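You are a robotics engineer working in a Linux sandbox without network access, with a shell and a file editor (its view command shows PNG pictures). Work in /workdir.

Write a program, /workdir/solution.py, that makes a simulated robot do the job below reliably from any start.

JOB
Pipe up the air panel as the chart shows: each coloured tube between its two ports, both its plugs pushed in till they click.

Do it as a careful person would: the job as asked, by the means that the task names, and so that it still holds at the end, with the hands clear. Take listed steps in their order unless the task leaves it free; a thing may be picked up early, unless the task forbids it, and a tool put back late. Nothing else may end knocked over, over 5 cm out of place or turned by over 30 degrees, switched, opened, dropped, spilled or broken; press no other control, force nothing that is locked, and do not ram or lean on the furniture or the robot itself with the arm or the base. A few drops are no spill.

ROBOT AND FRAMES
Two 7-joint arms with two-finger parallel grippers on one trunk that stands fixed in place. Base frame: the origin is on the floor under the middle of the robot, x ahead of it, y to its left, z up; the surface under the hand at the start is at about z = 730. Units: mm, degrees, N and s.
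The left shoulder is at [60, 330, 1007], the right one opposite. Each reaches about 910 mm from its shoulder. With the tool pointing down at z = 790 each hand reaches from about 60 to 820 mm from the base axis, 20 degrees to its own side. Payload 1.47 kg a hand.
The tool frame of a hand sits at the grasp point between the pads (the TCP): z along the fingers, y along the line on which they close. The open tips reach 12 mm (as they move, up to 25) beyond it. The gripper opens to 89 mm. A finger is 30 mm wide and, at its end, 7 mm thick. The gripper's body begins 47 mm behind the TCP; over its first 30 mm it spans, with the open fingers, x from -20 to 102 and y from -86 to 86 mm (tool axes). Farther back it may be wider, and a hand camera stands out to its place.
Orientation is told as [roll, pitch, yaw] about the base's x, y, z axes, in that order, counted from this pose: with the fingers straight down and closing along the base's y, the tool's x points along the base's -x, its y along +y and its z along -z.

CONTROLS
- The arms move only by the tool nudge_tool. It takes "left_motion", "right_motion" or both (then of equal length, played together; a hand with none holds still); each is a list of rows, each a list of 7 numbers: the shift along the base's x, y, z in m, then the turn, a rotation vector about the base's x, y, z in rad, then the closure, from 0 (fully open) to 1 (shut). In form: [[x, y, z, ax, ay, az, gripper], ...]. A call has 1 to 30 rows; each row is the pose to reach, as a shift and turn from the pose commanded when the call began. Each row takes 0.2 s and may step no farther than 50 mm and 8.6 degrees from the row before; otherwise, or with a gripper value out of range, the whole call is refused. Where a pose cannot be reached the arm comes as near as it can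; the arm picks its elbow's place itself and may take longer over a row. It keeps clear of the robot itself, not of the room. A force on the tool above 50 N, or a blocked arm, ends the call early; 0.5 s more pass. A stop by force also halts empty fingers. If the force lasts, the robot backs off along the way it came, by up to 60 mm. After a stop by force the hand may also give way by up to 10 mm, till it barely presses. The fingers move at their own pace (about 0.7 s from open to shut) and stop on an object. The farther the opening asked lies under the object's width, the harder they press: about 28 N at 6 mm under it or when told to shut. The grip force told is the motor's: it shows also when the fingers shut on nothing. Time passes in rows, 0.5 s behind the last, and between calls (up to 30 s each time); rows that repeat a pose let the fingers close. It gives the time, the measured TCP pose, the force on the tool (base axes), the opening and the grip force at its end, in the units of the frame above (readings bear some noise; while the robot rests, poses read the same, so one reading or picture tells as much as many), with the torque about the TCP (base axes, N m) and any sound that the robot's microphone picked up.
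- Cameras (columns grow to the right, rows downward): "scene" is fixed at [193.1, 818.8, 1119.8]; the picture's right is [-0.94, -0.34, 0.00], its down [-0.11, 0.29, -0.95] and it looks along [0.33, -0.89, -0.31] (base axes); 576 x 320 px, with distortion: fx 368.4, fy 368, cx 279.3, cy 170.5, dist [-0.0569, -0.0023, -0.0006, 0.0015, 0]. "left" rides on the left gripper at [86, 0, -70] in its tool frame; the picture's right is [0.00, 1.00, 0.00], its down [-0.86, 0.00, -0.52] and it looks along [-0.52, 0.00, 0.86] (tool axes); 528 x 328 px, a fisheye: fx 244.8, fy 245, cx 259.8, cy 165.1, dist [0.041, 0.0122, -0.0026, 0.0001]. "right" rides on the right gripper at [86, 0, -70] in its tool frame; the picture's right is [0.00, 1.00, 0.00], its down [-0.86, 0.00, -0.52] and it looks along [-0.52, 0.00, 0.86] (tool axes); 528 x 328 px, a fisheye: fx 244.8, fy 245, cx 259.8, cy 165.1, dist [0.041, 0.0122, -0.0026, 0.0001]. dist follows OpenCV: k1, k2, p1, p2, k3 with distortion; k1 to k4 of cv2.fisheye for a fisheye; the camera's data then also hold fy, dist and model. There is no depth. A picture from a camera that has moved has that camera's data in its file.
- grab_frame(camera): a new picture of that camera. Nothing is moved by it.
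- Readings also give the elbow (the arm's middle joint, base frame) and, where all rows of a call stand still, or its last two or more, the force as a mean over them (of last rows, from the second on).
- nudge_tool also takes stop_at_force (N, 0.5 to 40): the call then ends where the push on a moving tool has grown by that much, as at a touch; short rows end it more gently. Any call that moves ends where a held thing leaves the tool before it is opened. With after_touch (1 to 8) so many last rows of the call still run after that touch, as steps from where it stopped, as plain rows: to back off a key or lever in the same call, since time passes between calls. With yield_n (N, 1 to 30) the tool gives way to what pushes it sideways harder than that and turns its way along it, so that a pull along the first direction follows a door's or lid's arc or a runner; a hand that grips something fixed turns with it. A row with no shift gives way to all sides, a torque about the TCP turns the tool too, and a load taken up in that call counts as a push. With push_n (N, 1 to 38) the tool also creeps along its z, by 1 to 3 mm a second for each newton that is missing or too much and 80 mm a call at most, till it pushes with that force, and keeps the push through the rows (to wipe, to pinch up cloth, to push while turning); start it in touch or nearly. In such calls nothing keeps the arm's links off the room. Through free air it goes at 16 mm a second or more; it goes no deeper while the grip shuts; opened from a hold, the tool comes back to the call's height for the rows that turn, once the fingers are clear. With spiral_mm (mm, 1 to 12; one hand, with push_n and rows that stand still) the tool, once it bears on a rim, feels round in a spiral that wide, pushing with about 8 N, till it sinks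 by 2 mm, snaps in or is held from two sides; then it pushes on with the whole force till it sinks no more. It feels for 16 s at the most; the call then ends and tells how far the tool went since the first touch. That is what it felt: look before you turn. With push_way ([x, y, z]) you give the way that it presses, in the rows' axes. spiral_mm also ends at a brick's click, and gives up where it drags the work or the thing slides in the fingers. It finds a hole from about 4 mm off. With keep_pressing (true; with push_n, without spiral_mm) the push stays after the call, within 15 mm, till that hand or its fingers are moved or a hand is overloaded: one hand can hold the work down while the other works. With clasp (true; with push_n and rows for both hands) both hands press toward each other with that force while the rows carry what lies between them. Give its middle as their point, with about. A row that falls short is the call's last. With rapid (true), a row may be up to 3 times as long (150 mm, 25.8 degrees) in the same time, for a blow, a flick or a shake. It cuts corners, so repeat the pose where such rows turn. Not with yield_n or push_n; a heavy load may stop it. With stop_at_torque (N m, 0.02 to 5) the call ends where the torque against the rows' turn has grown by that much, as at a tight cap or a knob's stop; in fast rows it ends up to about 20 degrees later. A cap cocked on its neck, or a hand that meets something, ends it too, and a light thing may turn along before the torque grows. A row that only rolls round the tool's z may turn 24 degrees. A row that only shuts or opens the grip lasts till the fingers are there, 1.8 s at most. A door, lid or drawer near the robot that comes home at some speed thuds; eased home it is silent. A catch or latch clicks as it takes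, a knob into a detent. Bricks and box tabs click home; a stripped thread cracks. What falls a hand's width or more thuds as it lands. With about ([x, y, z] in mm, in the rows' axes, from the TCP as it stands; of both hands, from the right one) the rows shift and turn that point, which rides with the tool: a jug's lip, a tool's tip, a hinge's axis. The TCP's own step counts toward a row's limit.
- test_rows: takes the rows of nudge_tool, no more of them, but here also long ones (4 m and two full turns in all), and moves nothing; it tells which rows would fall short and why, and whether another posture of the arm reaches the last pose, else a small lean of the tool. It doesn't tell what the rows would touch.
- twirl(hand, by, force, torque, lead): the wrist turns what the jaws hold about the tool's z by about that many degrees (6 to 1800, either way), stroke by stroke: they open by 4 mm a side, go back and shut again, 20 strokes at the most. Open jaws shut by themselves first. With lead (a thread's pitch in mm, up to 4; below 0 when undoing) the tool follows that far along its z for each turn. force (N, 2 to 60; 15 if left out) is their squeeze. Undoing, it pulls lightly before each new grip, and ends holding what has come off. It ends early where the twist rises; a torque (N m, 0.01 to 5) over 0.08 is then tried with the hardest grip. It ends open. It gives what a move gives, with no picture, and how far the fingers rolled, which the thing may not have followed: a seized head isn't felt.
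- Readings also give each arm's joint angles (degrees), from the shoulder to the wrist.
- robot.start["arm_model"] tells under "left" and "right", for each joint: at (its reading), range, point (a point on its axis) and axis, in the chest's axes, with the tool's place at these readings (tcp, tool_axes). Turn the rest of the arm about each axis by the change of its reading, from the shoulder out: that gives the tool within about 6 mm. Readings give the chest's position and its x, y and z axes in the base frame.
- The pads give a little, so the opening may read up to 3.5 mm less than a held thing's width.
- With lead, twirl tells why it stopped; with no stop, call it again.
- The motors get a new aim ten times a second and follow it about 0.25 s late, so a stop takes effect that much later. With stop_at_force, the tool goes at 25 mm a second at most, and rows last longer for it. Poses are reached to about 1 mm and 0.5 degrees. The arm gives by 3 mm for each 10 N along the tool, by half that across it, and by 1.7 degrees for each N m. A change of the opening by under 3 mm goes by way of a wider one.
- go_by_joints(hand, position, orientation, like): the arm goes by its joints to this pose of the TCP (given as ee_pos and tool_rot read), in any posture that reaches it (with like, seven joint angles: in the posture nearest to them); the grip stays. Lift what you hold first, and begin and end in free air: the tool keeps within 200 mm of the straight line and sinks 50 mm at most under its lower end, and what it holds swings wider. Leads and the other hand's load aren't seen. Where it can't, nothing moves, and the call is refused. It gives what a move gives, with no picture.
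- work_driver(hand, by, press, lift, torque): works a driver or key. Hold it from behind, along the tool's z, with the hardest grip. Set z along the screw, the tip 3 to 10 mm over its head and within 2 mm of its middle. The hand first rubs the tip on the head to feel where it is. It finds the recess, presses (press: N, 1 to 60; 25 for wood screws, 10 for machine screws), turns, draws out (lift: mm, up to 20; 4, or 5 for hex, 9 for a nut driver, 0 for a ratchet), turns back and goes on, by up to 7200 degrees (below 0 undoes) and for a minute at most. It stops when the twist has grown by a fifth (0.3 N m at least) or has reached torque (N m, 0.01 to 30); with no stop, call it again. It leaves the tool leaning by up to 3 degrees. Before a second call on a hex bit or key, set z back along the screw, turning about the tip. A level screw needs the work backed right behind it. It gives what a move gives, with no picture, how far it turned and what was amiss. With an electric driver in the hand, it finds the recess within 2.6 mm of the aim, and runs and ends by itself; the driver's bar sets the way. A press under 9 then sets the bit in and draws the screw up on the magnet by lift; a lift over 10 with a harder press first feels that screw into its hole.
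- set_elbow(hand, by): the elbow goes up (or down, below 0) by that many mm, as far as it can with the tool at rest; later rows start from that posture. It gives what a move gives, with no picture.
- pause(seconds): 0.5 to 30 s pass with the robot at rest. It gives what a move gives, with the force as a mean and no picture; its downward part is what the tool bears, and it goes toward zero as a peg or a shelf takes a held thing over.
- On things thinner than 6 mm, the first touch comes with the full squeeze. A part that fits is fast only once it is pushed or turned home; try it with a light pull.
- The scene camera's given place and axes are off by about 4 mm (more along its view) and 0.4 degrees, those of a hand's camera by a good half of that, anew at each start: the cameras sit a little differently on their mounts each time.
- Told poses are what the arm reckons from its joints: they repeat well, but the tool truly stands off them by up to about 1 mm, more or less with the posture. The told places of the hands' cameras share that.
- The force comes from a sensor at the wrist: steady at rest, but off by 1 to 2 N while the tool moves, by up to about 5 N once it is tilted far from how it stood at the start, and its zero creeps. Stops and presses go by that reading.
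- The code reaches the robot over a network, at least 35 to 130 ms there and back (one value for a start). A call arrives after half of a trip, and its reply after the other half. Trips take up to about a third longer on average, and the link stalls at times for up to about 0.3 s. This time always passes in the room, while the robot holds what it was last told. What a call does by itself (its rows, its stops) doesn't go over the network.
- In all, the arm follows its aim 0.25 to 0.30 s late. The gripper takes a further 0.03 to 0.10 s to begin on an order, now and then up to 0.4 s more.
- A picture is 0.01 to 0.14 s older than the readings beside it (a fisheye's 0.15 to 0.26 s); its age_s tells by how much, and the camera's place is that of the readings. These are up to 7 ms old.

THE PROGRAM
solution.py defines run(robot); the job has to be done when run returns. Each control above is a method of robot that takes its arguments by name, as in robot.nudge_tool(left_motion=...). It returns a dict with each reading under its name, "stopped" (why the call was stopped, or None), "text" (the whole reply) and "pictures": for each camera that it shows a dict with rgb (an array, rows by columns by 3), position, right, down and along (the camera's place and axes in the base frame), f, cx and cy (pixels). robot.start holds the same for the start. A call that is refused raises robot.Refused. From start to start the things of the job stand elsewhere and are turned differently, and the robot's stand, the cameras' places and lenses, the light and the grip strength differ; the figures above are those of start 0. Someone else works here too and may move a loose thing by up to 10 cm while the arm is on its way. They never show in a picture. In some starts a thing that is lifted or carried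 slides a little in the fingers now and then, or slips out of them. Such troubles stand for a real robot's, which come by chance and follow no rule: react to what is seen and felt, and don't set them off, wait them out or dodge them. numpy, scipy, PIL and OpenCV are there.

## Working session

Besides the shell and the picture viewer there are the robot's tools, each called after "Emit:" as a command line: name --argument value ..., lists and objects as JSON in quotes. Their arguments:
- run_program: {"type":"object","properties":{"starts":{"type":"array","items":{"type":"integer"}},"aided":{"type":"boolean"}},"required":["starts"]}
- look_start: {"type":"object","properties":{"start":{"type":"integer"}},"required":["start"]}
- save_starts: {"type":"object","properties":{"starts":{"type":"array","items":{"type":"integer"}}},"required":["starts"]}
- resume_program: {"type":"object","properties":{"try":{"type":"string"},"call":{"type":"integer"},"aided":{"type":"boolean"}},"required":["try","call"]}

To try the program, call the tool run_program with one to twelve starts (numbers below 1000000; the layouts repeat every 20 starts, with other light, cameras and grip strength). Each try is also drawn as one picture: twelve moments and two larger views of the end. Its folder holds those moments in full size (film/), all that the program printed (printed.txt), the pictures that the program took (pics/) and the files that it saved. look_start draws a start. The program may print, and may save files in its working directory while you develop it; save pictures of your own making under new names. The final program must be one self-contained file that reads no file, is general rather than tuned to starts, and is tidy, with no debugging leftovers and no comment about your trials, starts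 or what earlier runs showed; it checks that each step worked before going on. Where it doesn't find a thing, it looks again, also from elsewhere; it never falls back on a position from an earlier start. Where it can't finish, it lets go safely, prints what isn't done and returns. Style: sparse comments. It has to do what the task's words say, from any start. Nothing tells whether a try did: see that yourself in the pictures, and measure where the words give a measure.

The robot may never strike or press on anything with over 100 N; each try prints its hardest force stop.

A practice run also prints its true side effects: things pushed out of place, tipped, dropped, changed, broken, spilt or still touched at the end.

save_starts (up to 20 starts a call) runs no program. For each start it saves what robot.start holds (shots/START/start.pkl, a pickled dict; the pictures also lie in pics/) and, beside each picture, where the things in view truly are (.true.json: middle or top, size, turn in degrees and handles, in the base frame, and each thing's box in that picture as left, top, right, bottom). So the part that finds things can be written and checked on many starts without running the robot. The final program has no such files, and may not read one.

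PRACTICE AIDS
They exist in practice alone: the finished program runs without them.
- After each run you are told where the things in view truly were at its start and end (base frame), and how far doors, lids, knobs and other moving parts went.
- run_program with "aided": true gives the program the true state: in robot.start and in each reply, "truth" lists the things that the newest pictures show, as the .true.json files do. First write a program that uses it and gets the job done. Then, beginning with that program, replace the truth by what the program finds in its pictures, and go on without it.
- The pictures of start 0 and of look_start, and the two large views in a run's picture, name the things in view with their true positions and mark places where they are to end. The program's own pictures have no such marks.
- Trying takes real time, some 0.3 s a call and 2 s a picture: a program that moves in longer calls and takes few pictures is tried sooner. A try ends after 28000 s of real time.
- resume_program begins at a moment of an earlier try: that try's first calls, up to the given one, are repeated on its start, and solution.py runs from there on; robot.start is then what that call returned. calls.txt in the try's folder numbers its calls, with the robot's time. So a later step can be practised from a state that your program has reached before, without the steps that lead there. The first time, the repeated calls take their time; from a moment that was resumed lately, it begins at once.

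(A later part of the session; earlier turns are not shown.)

```bash
cd /workdir; cat src/a_head.py src/b_view.py src/c_panel.py src/e_rig.py src/z_run.py; cat build.sh; cat state.py; cat devwrap.py
```

```text
"""Pipes up the air panel: reads the chart, then plugs each tube into its two ports."""
import copy
import functools
import itertools
import math
from dataclasses import dataclass, field, replace

import cv2
import numpy as np
from scipy import ndimage
from scipy.optimize import least_squares
from scipy.spatial import cKDTree
from scipy.spatial.transform import Rotation

HANDS = ("left", "right")
SIDE = {"left": 1, "right": -1}
SHOULDER = {"left": np.array([60.0, 330.0, 1007.0]), "right": np.array([60.0, -330.0, 1007.0])}
UP = np.array([0.0, 0.0, 1.0])
MOUNT = np.array([86.0, 0.0, -70.0])
MOUNT_AXES = np.array([[0, 1, 0], [-0.8562, 0, -0.5166], [-0.5166, 0, 0.8562]])
TABLE = 730.0

# The panel's ports from left to right: offset along its face, and their common height.
PORT_NAMES = ("OUT", "kicker A", "kicker B", "P", "1", "2", "3", "4", "lift A", "lift B")
PORT_OFFSETS = np.array([330.0, 245.0, 140.0, 45.0, 0.0, -40.0, -80.0, -120.0, -190.0, -320.0])
PORT_HEIGHT = 45.0
TABLE_DEPTH = 310.0  # so far before the face there is surely table

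# Chroma of each tube colour against the grey table; black has none.
CHROMA = {"red": (0.85, 0.48), "yellow": (0.21, 0.78), "green": (-0.6, 0.11), "blue": (-0.3, -0.72)}
COLOURS = (*CHROMA, "black")


def unit(angle):
    return np.array([math.cos(math.radians(angle)), math.sin(math.radians(angle)), 0.0])


def bearing(way):
    return math.degrees(math.atan2(way[1], way[0]))


def wrap(angle):
    return (angle + 180) % 360 - 180


def turn(yaw=0.0, pitch=0.0):
    return Rotation.from_euler("xyz", [0, pitch, yaw], degrees=True)


def ramp(x, zero, one):
    return np.clip((x - zero) / (one - zero), 0, 1)


# ---------------------------------------------------------------- pictures

class View:
    """One fisheye picture of a hand camera, with its geometry and colour maps."""

    def __init__(self, picture, hand, tcp):
        self.rgb = np.asarray(picture["rgb"])
        self.hand, self.tcp = hand, np.array(tcp, float)
        self.pos = np.array(picture["position"], float)
        self.axes = np.array([picture["right"], picture["down"], picture["along"]], float)
        self.tool = MOUNT_AXES.T @ self.axes
        self.focal = np.array([picture["f"], picture["fy"]])
        self.centre = np.array([picture["cx"], picture["cy"]])
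        self.dist = np.array(picture["dist"], float)
        self.clear = np.ones(self.rgb.shape[:2], np.float32)

    def mount(self, place, axes):
        """Puts the camera where it truly sits on the tool."""
        self.pos, self.axes = self.tcp + place @ self.tool, axes @ self.tool

    def spread(self, angle):
        k, t = self.dist, angle * angle
        return 1 + t * (k[0] + t * (k[1] + t * (k[2] + t * k[3])))

    def project(self, points):
        q = (points - self.pos) @ self.axes.T
        r = np.hypot(q[..., 0], q[..., 1]) + 1e-9
        angle = np.arctan2(r, q[..., 2])
        return q[..., :2] * (angle * self.spread(angle) / r)[..., None] * self.focal + self.centre

    def ray(self, pixels):
        m = (pixels - self.centre) / self.focal
        r = np.hypot(m[..., 0], m[..., 1]) + 1e-9
        angle = r
        for _ in range(6):
            angle = r / self.spread(angle)
        return np.concatenate([m * (np.sin(angle) / r)[..., None], np.cos(angle)[..., None]], -1) @ self.axes

    def on_plane(self, pixels, origin, normal):
        ray = self.ray(pixels)
        return self.pos + ray * ((origin - self.pos) @ normal / (ray @ normal))[..., None]

    def sample(self, image, points):
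        """Values of an image of this view at a 2-D array of places."""
        return cv2.remap(image, self.project(points).astype(np.float32), None, cv2.INTER_LINEAR)

    def develop(self, white):
        """Sets how much of each tube colour, and of brass, every pixel shows."""
        rgb = self.rgb.astype(np.float32) / white.astype(np.float32)
        light = rgb.mean(-1)
        ground = cv2.medianBlur(np.clip(light * 150, 0, 255).astype(np.uint8), 61).astype(np.float32) / 150
        scale = light + 0.15 * np.clip(ground, 0.3, 1)
        a = (rgb[..., 0] - rgb[..., 1]) / scale
        b = ((rgb[..., 0] + rgb[..., 1]) / 2 - rgb[..., 2]) / scale
        chroma = np.hypot(a, b) + 1e-6
        self.maps = {}
        for colour, (p, q) in CHROMA.items():
            full = math.hypot(p, q)
            along = (a * p + b * q) / full
            self.maps[colour] = ramp(along / full, 0.08, 0.75) * ramp(along / chroma, 0.86, 0.96)
        self.maps["black"] = ramp(light / (ground + 0.01), 0.85, 0.52) * ramp(chroma, 0.2, 0.1)
        self.brass = ramp(b, 0.06, 0.5) * ramp(b / chroma, 0.72, 0.88)

    def table_colour(self):
        x, y = np.mgrid[300:560:6.0, -450:550:6.0]
        points = np.stack([x, y, np.full_like(x, TABLE)], -1)
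        seen = self.sample(self.clear, points) > 0.9
        return np.median(self.sample(self.rgb, points)[seen], 0) if seen.sum() > 100 else None


FINGER_EDGES = np.array([[[-15, 44.4, -20], [-15, 44.4, 9]], [[-12, 44.4, 12], [10, 44.4, 12]],
                         [[15, 47.5, 12], [15, 50, 12]], [[15, 51.4, 10], [15, 51.4, 1]]])
FINGER_DEPTH = 2.5  # the pads' rounded edges make the fingers look this much nearer


def find_mount(views):
    """The camera's true place in the tool frame, from the outline of the open fingers."""
    brightest = np.max([v.rgb.mean(-1) for v in views], 0)
    lens = copy.copy(views[0])
    lens.axes = MOUNT_AXES
    edges = np.concatenate([FINGER_EDGES, FINGER_EDGES * [1, -1, 1]])
    points = np.concatenate([np.linspace(a, b, 8) for a, b in edges])
    ahead = points + 0.01 * np.repeat(edges[:, 1] - edges[:, 0], 8, 0)

    def outline(place):
        lens.pos = place
        pixels = lens.project(points)
        t = lens.project(ahead) - pixels
        return pixels, t[:, ::-1] * [1, -1] * (np.sign(points[:, 1]) / np.linalg.norm(t, axis=1))[:, None]

    def level(pixels):
        return ndimage.map_coordinates(brightest, np.moveaxis(pixels, -1, 0)[::-1], order=1)

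    def contrast(place):
        pixels, out = outline(place)
        return np.minimum(level(pixels + 2 * out), 90).mean() - level(pixels - 2 * out).mean()

    place = max(MOUNT + np.mgrid[-6:7, -6:7, -9:10:1.5].reshape(3, -1).T @ MOUNT_AXES, key=contrast)
    steps = np.arange(-4, 4.01, 0.25)
    for _ in range(2):
        pixels, out = outline(place)
        profile = level(pixels[:, None] + steps[:, None] * out[:, None])
        dark, bright = profile[:, :4].mean(1, keepdims=True), profile[:, -4:].mean(1, keepdims=True)
        edge = pixels + out * (4.125 - 8.25 * ramp(profile, dark, np.maximum(bright, dark + 1)).mean(1))[:, None]
        sharp = (bright - dark)[:, 0] > 30
        if sharp.sum() < 24:
            return MOUNT
        place = least_squares(lambda p: ((outline(p)[0] - edge) * out).sum(1)[sharp], place,
                              loss="soft_l1", f_scale=0.3).x
    return place - FINGER_DEPTH * MOUNT_AXES[2]


def find_clear(views):
    """Which pixels are hidden neither by the open gripper nor by the lens's rim."""
    brightest = np.max([v.rgb.mean(-1) for v in views], 0)
    rows, cols = np.indices(brightest.shape)
    hidden = (brightest < 0.42 * np.median(brightest)) & (rows > 180)
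    hidden |= (rows > 300) | (np.hypot(cols - views[0].centre[0], rows - views[0].centre[1]) > 268)
    hidden = cv2.morphologyEx(hidden.astype(np.uint8), cv2.MORPH_CLOSE, np.ones((13, 13), np.uint8))
    clear = 1 - cv2.dilate(hidden, np.ones((7, 7), np.uint8)).astype(np.float32)
    return np.pad(clear[2:-2, 2:-2], 2)


# ---------------------------------------------------------------- panel and chart

@dataclass
class Panel:
    origin: np.ndarray
    yaw: float

    @property
    def inward(self):
        return unit(self.yaw)

    @property
    def leftward(self):
        return unit(self.yaw + 90)

    def port(self, k):
        return self.origin + PORT_OFFSETS[k] * self.leftward

    def place(self, gap, offset, height=0.0):
        """The point so far before the face, to the left of port 1 and over the table."""
        return self.origin - gap * self.inward + offset * self.leftward + (height - PORT_HEIGHT) * UP

    def gap(self, points):
        return (self.origin - points) @ self.inward

    def offset(self, points):
        return (points - self.origin) @ self.leftward

    @property
    def table(self):
        return self.origin[2] - PORT_HEIGHT


def find_ring(view, panel, guess, reach=9.0):
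    """Where a port's brass ring shows on the panel's face, near a guess."""
    steps = np.arange(-reach - 10, reach + 10.1, 0.5)
    patch = guess + steps[:, None, None] * UP + steps[None, :, None] * panel.leftward
    radius = np.hypot(*np.mgrid[-20:21, -20:21]) / 2
    blur = 1.6 * np.linalg.norm(guess - view.pos) / view.focal[0]
    ring = cv2.GaussianBlur(((radius > 3) & (radius < 7.5)).astype(np.float32), (0, 0), blur)
    match = cv2.matchTemplate(view.sample(view.brass, patch), ring, cv2.TM_CCOEFF_NORMED)
    i, j = np.unravel_index(match.argmax(), match.shape)
    if match[i, j] < 0.75 or not (0 < i < len(match) - 1 and 0 < j < len(match) - 1):
        return None
    if view.sample(view.clear, patch[i:i + 41, j:j + 41]).mean() < 0.9:
        return None
    fine = [0.25 * (a - c) / (a - 2 * b + c) for a, b, c in (match[i - 1:i + 2, j], match[i, j - 1:j + 2])]
    return patch[i + 20, j + 20] + fine[0] * UP + fine[1] * panel.leftward


def find_panel(views):
    """Where the row of ten brass rings fits best."""
    cell = 2.0
    x, y = np.mgrid[400:900:cell, -750:850:cell]
    plane = np.stack([x, y, np.full_like(x, TABLE + PORT_HEIGHT)], -1)
    spots = np.zeros(x.shape, np.float32)
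    for view in views:
        brass = view.sample(view.brass * view.clear, plane)
        spots += np.clip(cv2.GaussianBlur(brass, (0, 0), 2) - cv2.GaussianBlur(brass, (0, 0), 6), -0.1, 0.12)
    best, panel = -np.inf, None
    for yaw in np.arange(-15, 15.1, 0.5):
        shifts = np.round(np.outer(PORT_OFFSETS, unit(yaw + 90)[:2]) / cell).astype(int)
        score = sum(np.roll(spots, -s, (0, 1)) for s in shifts)
        if score.max() > best:
            best, panel = score.max(), Panel(plane[np.unravel_index(score.argmax(), score.shape)], yaw)
    return panel


def adjust(panel, views, mounts):
    """Fits the panel and both camera mounts to the rings; None unless nearly all rings are seen."""
    seen = [(v, k, find_ring(v, panel, panel.port(k))) for v in views for k in range(10)]
    seen = [(v, k, v.project(ring)) for v, k, ring in seen if ring is not None]
    if len({k for _, k, _ in seen}) < 9:
        return None

    def unpack(p):
        fitted = {}
        for hand, change in zip(HANDS, p[4:].reshape(2, 6)):
            swing = Rotation.from_rotvec(change[:3], degrees=True)
            fitted[hand] = swing.apply(mounts[hand][0]) + change[3:], swing.apply(mounts[hand][1])
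        return Panel(p[:3], p[3]), fitted

    def misfit(p):
        trial, fitted = unpack(p)
        errors = [p[4:] / np.tile([0.3, 0.3, 0.3, 0.5, 0.5, 0.5], 2), [(trial.table - TABLE) / 1.0]]
        for view, k, pixel in seen:
            lens = copy.copy(view)
            lens.mount(*fitted[view.hand])
            errors.append((lens.project(trial.port(k)) - pixel) / 0.5)
        return np.concatenate(errors)

    return unpack(least_squares(misfit, np.r_[panel.origin, panel.yaw, np.zeros(12)], loss="soft_l1").x)


def read_chart(view, panel):
    """Each colour's two ports, left one first, from the chart's row of dots; None if unclear."""
    inks = np.stack([cv2.GaussianBlur(view.maps[c] * view.clear, (0, 0), 1.3) for c in COLOURS])
    ink = inks.max(0)
    spots = ink - cv2.GaussianBlur(ink, (0, 0), 5)
    rows, cols = np.nonzero((spots == ndimage.maximum_filter(spots, 5)) & (spots > 0.15))
    rays = view.ray(np.stack([cols, rows], -1))
    rays = rays[(rays @ panel.inward > 0.4) & (np.abs(rays[:, 2]) < 0.5)]
    rays = rays / (rays @ panel.inward)[:, None]
    apart = rays[:, None] - rays[None]
    across = apart @ panel.leftward
    left, right = np.nonzero((across > 0.45) & (across < 1.6) & (np.abs(apart[..., 2]) < 0.25 * across))
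    if not len(left):
        return None

    # The dots are spaced like the ports, seen in perspective.
    share = ((PORT_OFFSETS[0] - PORT_OFFSETS) / np.ptp(PORT_OFFSETS))[:, None]
    depth = np.geomspace(0.7, 1.43, 25)[:, None, None, None]
    dots = rays[left, None] * (1 - share) + rays[right, None] * share * depth
    pixels = view.project(view.pos + dots.reshape(-1, 10, 3))
    seen = np.stack([ndimage.map_coordinates(layer, pixels.T[::-1], order=1).T for layer in inks], -1)
    score = np.sort(seen, 1)[:, -2].sum(-1) + 3 * seen.max(-1).min(-1)
    best = seen[score.argmax()]
    wiring = {colour: tuple(np.flatnonzero(best.argmax(-1) == k)) for k, colour in enumerate(COLOURS)}
    return wiring if best.max(-1).min() > 0.35 and all(len(ports) == 2 for ports in wiring.values()) else None


# ---------------------------------------------------------------- the robot

@dataclass
class Pose:
    """Of a TCP; the yaw counts whole turns, and a pitch below 0 leans the fingers forward."""
    pos: np.ndarray
    yaw: float = 0.0
    pitch: float = 0.0

    @property
    def rot(self):
        return turn(self.yaw, self.pitch)

    def shifted(self, by):
        return Pose(self.pos + by, self.yaw, self.pitch)

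    def toward(self, other, share):
        return Pose(self.pos + share * (other.pos - self.pos), self.yaw + share * (other.yaw - self.yaw),
                    self.pitch + share * (other.pitch - self.pitch))


def closure(width):
    return float(np.clip(1 - width / 89.0, 0, 1))


def spare_reach(hand, pose):
    """Roughly how much farther the arm could stretch at a pose."""
    back = pose.rot.apply(UP)
    wrist = pose.pos + 247 * back - SHOULDER[hand]
    return 636 - math.hypot(wrist @ back, np.linalg.norm(np.cross(wrist, back)) - 76)


class Rig:
    """The arms and their cameras."""

    def __init__(self, robot):
        self.robot, self.reply = robot, robot.start
        self.yaw = dict.fromkeys(HANDS, 0.0)
        self.grip = dict.fromkeys(HANDS, 0.0)
        self.mounts = {hand: (MOUNT, MOUNT_AXES) for hand in HANDS}
        self.clear, self.white = {}, {}
        self.heard = ""

    def pos(self, hand):
        return np.array(self.reply[hand + "_ee_pos"], float)

    def rot(self, hand):
        return Rotation.from_euler("xyz", self.reply[hand + "_tool_rot"], degrees=True)

    def pose(self, hand):
        _, pitch, yaw = self.reply[hand + "_tool_rot"]
        self.yaw[hand] += wrap(yaw - self.yaw[hand])
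        return Pose(self.pos(hand), self.yaw[hand], pitch)

    def force(self, hand):
        return np.array(self.reply[hand + "_wrist_force"], float)

    def width(self, hand):
        return self.reply[hand + "_width"]

    def steps(self, hand, path, stride, swing):
        poses, last = [], self.pose(hand)
        for pose in path:
            angle = abs(pose.yaw - last.yaw) + abs(pose.pitch - last.pitch)
            count = max(1, math.ceil(np.linalg.norm(pose.pos - last.pos) / stride), math.ceil(angle / swing))
            poses += [last.toward(pose, (k + 1) / count) for k in range(count)]
            last = pose
        return poses

    def rows(self, hand, poses):
        pos, back = self.pos(hand), self.rot(hand).inv()
        return [[*((p.pos - pos) / 1000).tolist(), *(p.rot * back).as_rotvec().tolist(), self.grip[hand]]
                for p in poses]

    def call(self, **arguments):
        try:
            self.reply = self.robot.nudge_tool(**arguments)
        except self.robot.Refused:
            return False
        self.heard += self.reply.get("heard") or ""
        for hand in HANDS:
            self.pose(hand)
        return not self.reply["stopped"]

    def move_both(self, paths, stride=40.0, **options):
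        """Moves hands through poses; False if the move was stopped or a hand fell short."""
        for _ in range(6):
            poses = {hand: self.steps(hand, path, stride, 7.0) for hand, path in paths.items()}
            count = max(map(len, poses.values())) + 1
            poses = {hand: p + p[-1:] * (count - len(p)) for hand, p in poses.items()}
            rows = {hand + "_motion": self.rows(hand, p[:min(30, count)]) for hand, p in poses.items()}
            if not self.call(**rows, **options):
                return False
            if not all(self.is_at(hand, p[min(30, count) - 1]) for hand, p in poses.items()):
                return False
            if count <= 30:
                return True
            paths = {hand: p[30:] for hand, p in poses.items()}
        return False

    def move(self, hand, *path, width=None, **options):
        if width is not None:
            self.grip[hand] = closure(width)
        return self.move_both({hand: path}, **options)

    def nudge(self, hand, by, count=1, hold=1, **options):
        """Shifts the commanded pose, which under a load is not the measured one."""
        rows = [[*(by * min((k + 1) / count, 1) / 1000).tolist(), 0.0, 0.0, 0.0, self.grip[hand]]
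                for k in range(count + hold)]
        return self.call(**{hand + "_motion": rows}, **options)

    def set_grip(self, hand, width):
        self.grip[hand] = closure(width)
        return self.nudge(hand, np.zeros(3), hold=2)

    def is_at(self, hand, pose):
        turned = (pose.rot * self.rot(hand).inv()).magnitude()
        return np.linalg.norm(self.pos(hand) - pose.pos) < 6 and turned < math.radians(3)

    def can_reach(self, hand, path):
        if any(spare_reach(hand, pose) < -10 for pose in path):
            return False
        rows = self.rows(hand, self.steps(hand, path, 400.0, 60.0))
        try:
            return "every row is in reach" in self.robot.test_rows(**{hand + "_motion": rows})["text"]
        except self.robot.Refused:
            return False

    def set_posture(self, hand, pose, like):
        """Goes to a pose with the joints as near to some angles as may be."""
        try:
            self.reply = self.robot.go_by_joints(hand=hand, position=pose.pos.tolist(),
                                                 orientation=[0.0, pose.pitch, pose.yaw], like=like)
            self.yaw[hand] = 0.0
        except self.robot.Refused:
            self.move(hand, pose)

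    def snap(self, hand):
        return View(self.robot.grab_frame(camera=hand)["pictures"][hand], hand, self.pos(hand))

    def prepare(self, view):
        view.mount(*self.mounts[view.hand])
        if self.grip[view.hand] == 0:
            view.clear = self.clear[view.hand]
        view.develop(self.white[view.hand])
        return view

    def look(self, hand):
        return self.prepare(self.snap(hand))

    def calibrate(self, views):
        """Learns each camera's place, blind parts and colour cast from pictures with open fingers."""
        for hand in HANDS:
            own = [v for v in views if v.hand == hand]
            self.mounts[hand], self.clear[hand] = (find_mount(own), MOUNT_AXES), find_clear(own)
            for view in own:
                view.clear = self.clear[hand]
            self.white[hand] = np.median([c for c in (v.table_colour() for v in own) if c is not None], 0)
        for view in views:
            self.prepare(view)


def run(robot):
    Job(robot).work()
#!/bin/bash
cd /workdir
cat src/[a-z]_*.py > final.py
if [ "$1" = final ]; then cp final.py solution.py; else cat final.py devwrap.py > solution.py; fi
python -m py_compile solution.py && wc -l solution.py
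from devlib import *
import base64,zlib
rig,p,S=replay(sys.argv[1])
blob=base64.b64encode(zlib.compress(pickle.dumps((rig.mounts,rig.clear,rig.white,p.origin,p.yaw,S[int(sys.argv[2])][1],WIRING)))).decode()
open('solution.py','a').write('_STATE = %r\n'%blob)


# ================= development wrapper (not part of the final program)
import pickle as _pk, time as _time, traceback as _tb
np.set_printoptions(precision=1, suppress=True, linewidth=200)
_LOG = open('log.txt', 'w'); _REC = []; _N = {'sv': 0, 'call': 0}; _T = {}
def _L(*a): print(*a, file=_LOG, flush=True)
class _Proxy:
    def __init__(self, r): self._r = r; self.start = r.start; self.Refused = r.Refused
    def __getattr__(self, name):
        def f(**kw):
            _N['call'] += 1
            try: s = getattr(self._r, name)(**kw)
            except self._r.Refused as e:
                _L('    REFUSED', name, str(e)[:300]); _REC.append((name, 'refused')); raise
            if 'truth' in s and name == 'grab_frame': _T['truth'] = s['truth']
            _REC.append((name, {k: ({c: {a: b for a, b in p.items() if a != 'rgb'} for c, p in v.items()} if k == 'pictures' else v) for k, v in s.items()}))
            if name == 'test_rows':
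                if 'every row' not in s['text']: _L('      test', list(kw)[0][:5], s['text'][:230].replace('\n', ' | '))
            elif name != 'grab_frame':
                hs = [h for h in HANDS if h + '_motion' in kw or kw.get('hand') == h]
                if len(hs) == 1 or s['stopped']:
                    h = hs[0]
                    _L('    #%d t=%.0f' % (_N['call'], s['time']), h[0], s[h + '_ee_pos'], s[h + '_tool_rot'], 'F', s[h + '_wrist_force'], 'w', s[h + '_width'], 'j', [int(s[h + '_joint angles'][i]) for i in (0, 2, 6)], s.get('heard') or '', (s['stopped'] or '')[:70], 'SHORT' if 'out of reach' in s['text'] else '')
                elif s.get('heard'): _L('    heard', s['heard'])
            return s
        return f
_BGR = {'red': (0, 0, 255), 'blue': (255, 0, 0), 'green': (0, 160, 0), 'yellow': (0, 200, 230), 'black': (0, 0, 0)}
def _top(job, z=1.5):
    sv, P = job.survey, job.plan
    im = np.full((*sv.line.shape[1:], 3), 255, np.float32)
    for k, c in enumerate(COLOURS):
        a = ramp(sv.line[k], .15, .7)[..., None]; im = im * (1 - a) + a * np.array(_BGR[c])
    im = cv2.resize(im.astype(np.uint8), None, fx=z, fy=z, interpolation=cv2.INTER_LINEAR)
    px = lambda p: (int((p[1] - sv.low[1]) / sv.CELL * z + z / 2), int((p[0] - sv.low[0]) / sv.CELL * z + z / 2))
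    for t in P.tubes.values():
        for p in t.run[::4]: cv2.circle(im, px(p), 1, (255, 0, 255) if p[2] < sv.panel.table + 12 else (255, 255, 0), -1)
    for ps in P.loose.values():
        for p in ps: cv2.arrowedLine(im, px(p.at(-24)), px(p.at(40)), (255, 0, 255), 1, tipLength=.15)
    for c, ks in P.wiring.items():
        for k in ks: cv2.circle(im, px(sv.panel.port(k) + 3 * sv.panel.inward), 3, _BGR[c] if k in P.seated else (180, 180, 180), -1)
    return im[::-1, ::-1].copy()
def _fmt(x):
    if isinstance(x, Plug): return '<%s %s h%.0f r%.0f s%.2f>' % (x.colour, x.centre, x.heading, x.rise, x.score)
    if isinstance(x, Pose): return '(%s y%.0f p%.0f)' % (x.pos, x.yaw, x.pitch)
    if isinstance(x, Move): return '%s %s y%.0f lead %.0f port %s at %s to %s%s' % (x.hand, x.plug.colour, x.grasp.yaw, x.lead, x.port, x.grasp.pos[:2].round(), x.end.pos[:2].round(), ' land %s h%.0f' % (x.landing.centre[:2].round(), x.landing.heading) if x.landing else '')
    if isinstance(x, (tuple, list)): return ' '.join(_fmt(y) for y in x)
    if isinstance(x, View): return ''
    if isinstance(x, float): return '%.1f' % x
    return getattr(x, '__name__', None) or str(x)
def _true(p):
    ts = [t for t in _T.get('truth', []) if t['name'] == p.colour + ' plug']
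    if not ts: return ''
    t = min(ts, key=lambda t: np.linalg.norm(np.array(t['centre']) - p.centre))
    return 'true %s h%.0f tilt%s' % (t['centre'], t['yaw'] + 90, t.get('tilt'))
def _hook(name):
    old = getattr(Job, name)
    def new(self, *a, **kw):
        if name == 'next_move' and (_N['sv'] > _CAP or _N.get('fail', 0) > _FAILS): raise SystemError('dev cap')
        r = old(self, *a, **kw)
        if name == 'take_stock':
            _N['sv'] += 1; _T['top'] = _top(self); cv2.imwrite('top%02d.png' % _N['sv'], _T['top'])
            _L('SURVEY', _N['sv'], 'call', _N['call'], 'views', len(self.survey.views), 'seated', sorted(map(int, self.plan.seated)))
            _L('  tangle', {c: [t.tangle(e) for e in t.ends] for c, t in self.plan.tubes.items() if t.crossings})
            for ps in self.plan.loose.values():
                for p in ps:
                    if p.score < .55 or abs(p.rise) > 3 or p.centre[2] > 740: _L('  odd', _fmt(p), _true(p))
        elif name == 'next_move':
            _L('PLAN', _fmt(r))
            im = _T['top']
            px = lambda P: (im.shape[1] - int((P[1] - self.survey.low[1]) / 2 * 1.5), im.shape[0] - int((P[0] - self.survey.low[0]) / 2 * 1.5))
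            if r:
                cv2.circle(im, px(r.grasp.pos), 13, (0, 0, 255), 2); cv2.circle(im, px(r.end.pos), 6, (255, 0, 0), 2)
                if r.landing: cv2.arrowedLine(im, px(r.landing.at(-24)), px(r.landing.at(30)), (0, 140, 255), 2)
            cv2.putText(im, '%d %s' % (_N['sv'], r and '%s %s yaw %.0f lead %.0f port %s' % (r.hand, r.plug.colour, r.grasp.yaw, r.lead, r.port)), (4, im.shape[0] - 6), 0, .55, (0, 0, 160), 1); cv2.imwrite('top%02d.png' % _N['sv'], im)
        elif name == 'check_seats':
            _L('  check_seats', self.tried, sorted(map(int, self.plan.seated)))
        else:
            _L('  ' + name, '->', _fmt(r), _true(r) if name == 'look_closely' and isinstance(r, Plug) else '')
            if name == 'carry_out' and not r: _N['fail'] = _N.get('fail', 0) + 1
        return r
    new.__name__ = name
    setattr(Job, name, new)
_CAP, _FAILS = 26, 9
for _n in ('take_stock', 'next_move', 'look_closely', 'pick', 'pinch', 'carry', 'sight', 'insert', 'carry_out', 'try_seat', 'check_seats', 'locate_panel', 'read_wiring'):
    if hasattr(Job, _n): _hook(_n)
def _faults():
    S = {'carry': 0, 'moves': None, 'ins': 0, 'try': 0, 'final': 0}
    def drop(rig, hand):
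        _L('  FAULT drop'); rig.set_grip(hand, 30); rig.set_grip(hand, 0)
    carry, move, sight, insert, push = Job.carry, Rig.move, Job.sight, Job.insert, Job.push_home
    def carry2(self, m):
        S['carry'] += 1; S['moves'] = _DROPS.get(S['carry'])
        r = carry(self, m); S['moves'] = None
        return r
    def move2(self, hand, *a, **kw):
        r = move(self, hand, *a, **kw)
        if S['moves']:
            S['moves'] -= 1
            if not S['moves']: drop(self, hand); return False
        return r
    def insert2(self, *a):
        S['ins'] += 1; S['try'] = 0
        return insert(self, *a)
    def sight2(self, hand, held, k):
        h, port, eye = sight(self, hand, held, k); S['try'] += 1
        if S['ins'] in _AIM: _L('  FAULT aim'); port = port + _AIM[S['ins']]
        if S['ins'] == _LOSE: drop(self.rig, hand)
        return h, port, eye
    def push2(self, hand, tip, port, feel):
        if S['ins'] in _HALF:
            _L('  FAULT half'); self.rig.nudge(hand, _HALF[S['ins']] * self.panel.inward, count=6); S['skip'] = True
            return True, 5
        return push(self, hand, tip, port, feel)
    bed = Job.bed_in
    def bed2(self, hand):
        if not S.pop('skip', False): bed(self, hand)
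    Job.carry, Rig.move, Job.sight, Job.insert, Job.push_home, Job.bed_in = carry2, move2, sight2, insert2, push2, bed2
_DROPS, _AIM, _LOSE, _HALF = {1: 4, 3: 6, 6: 5, 9: 3, 11: 2}, {3: np.array([0, 0, 3.6])}, 6, {5: 9.0}
def _preload():
    import base64, zlib
    mounts, clear, white, origin, yaw, seated, wiring = _pk.loads(zlib.decompress(base64.b64decode(_STATE)))
    def locate(self):
        self.rig.mounts, self.rig.clear, self.rig.white, self.panel = mounts, clear, white, Panel(origin, yaw)
        return True
    init = Planner.__init__
    def init2(self, *a): init(self, *a); self.seated = set(seated)
    Job.locate_panel, Job.read_wiring, Planner.__init__ = locate, lambda self: wiring, init2
_run = run
def run(robot):
    if '_STATE' in globals(): _preload()
    elif 'truth' in robot.start: _faults()
    t0 = _time.time()
    try: _run(_Proxy(robot))
    except SystemError: _L('DEV CAP')
    except Exception: _L(_tb.format_exc()); raise
    finally:
        _pk.dump(_REC, open('rec.pkl', 'wb')); _L('END real %.0f s' % (_time.time() - t0))
```

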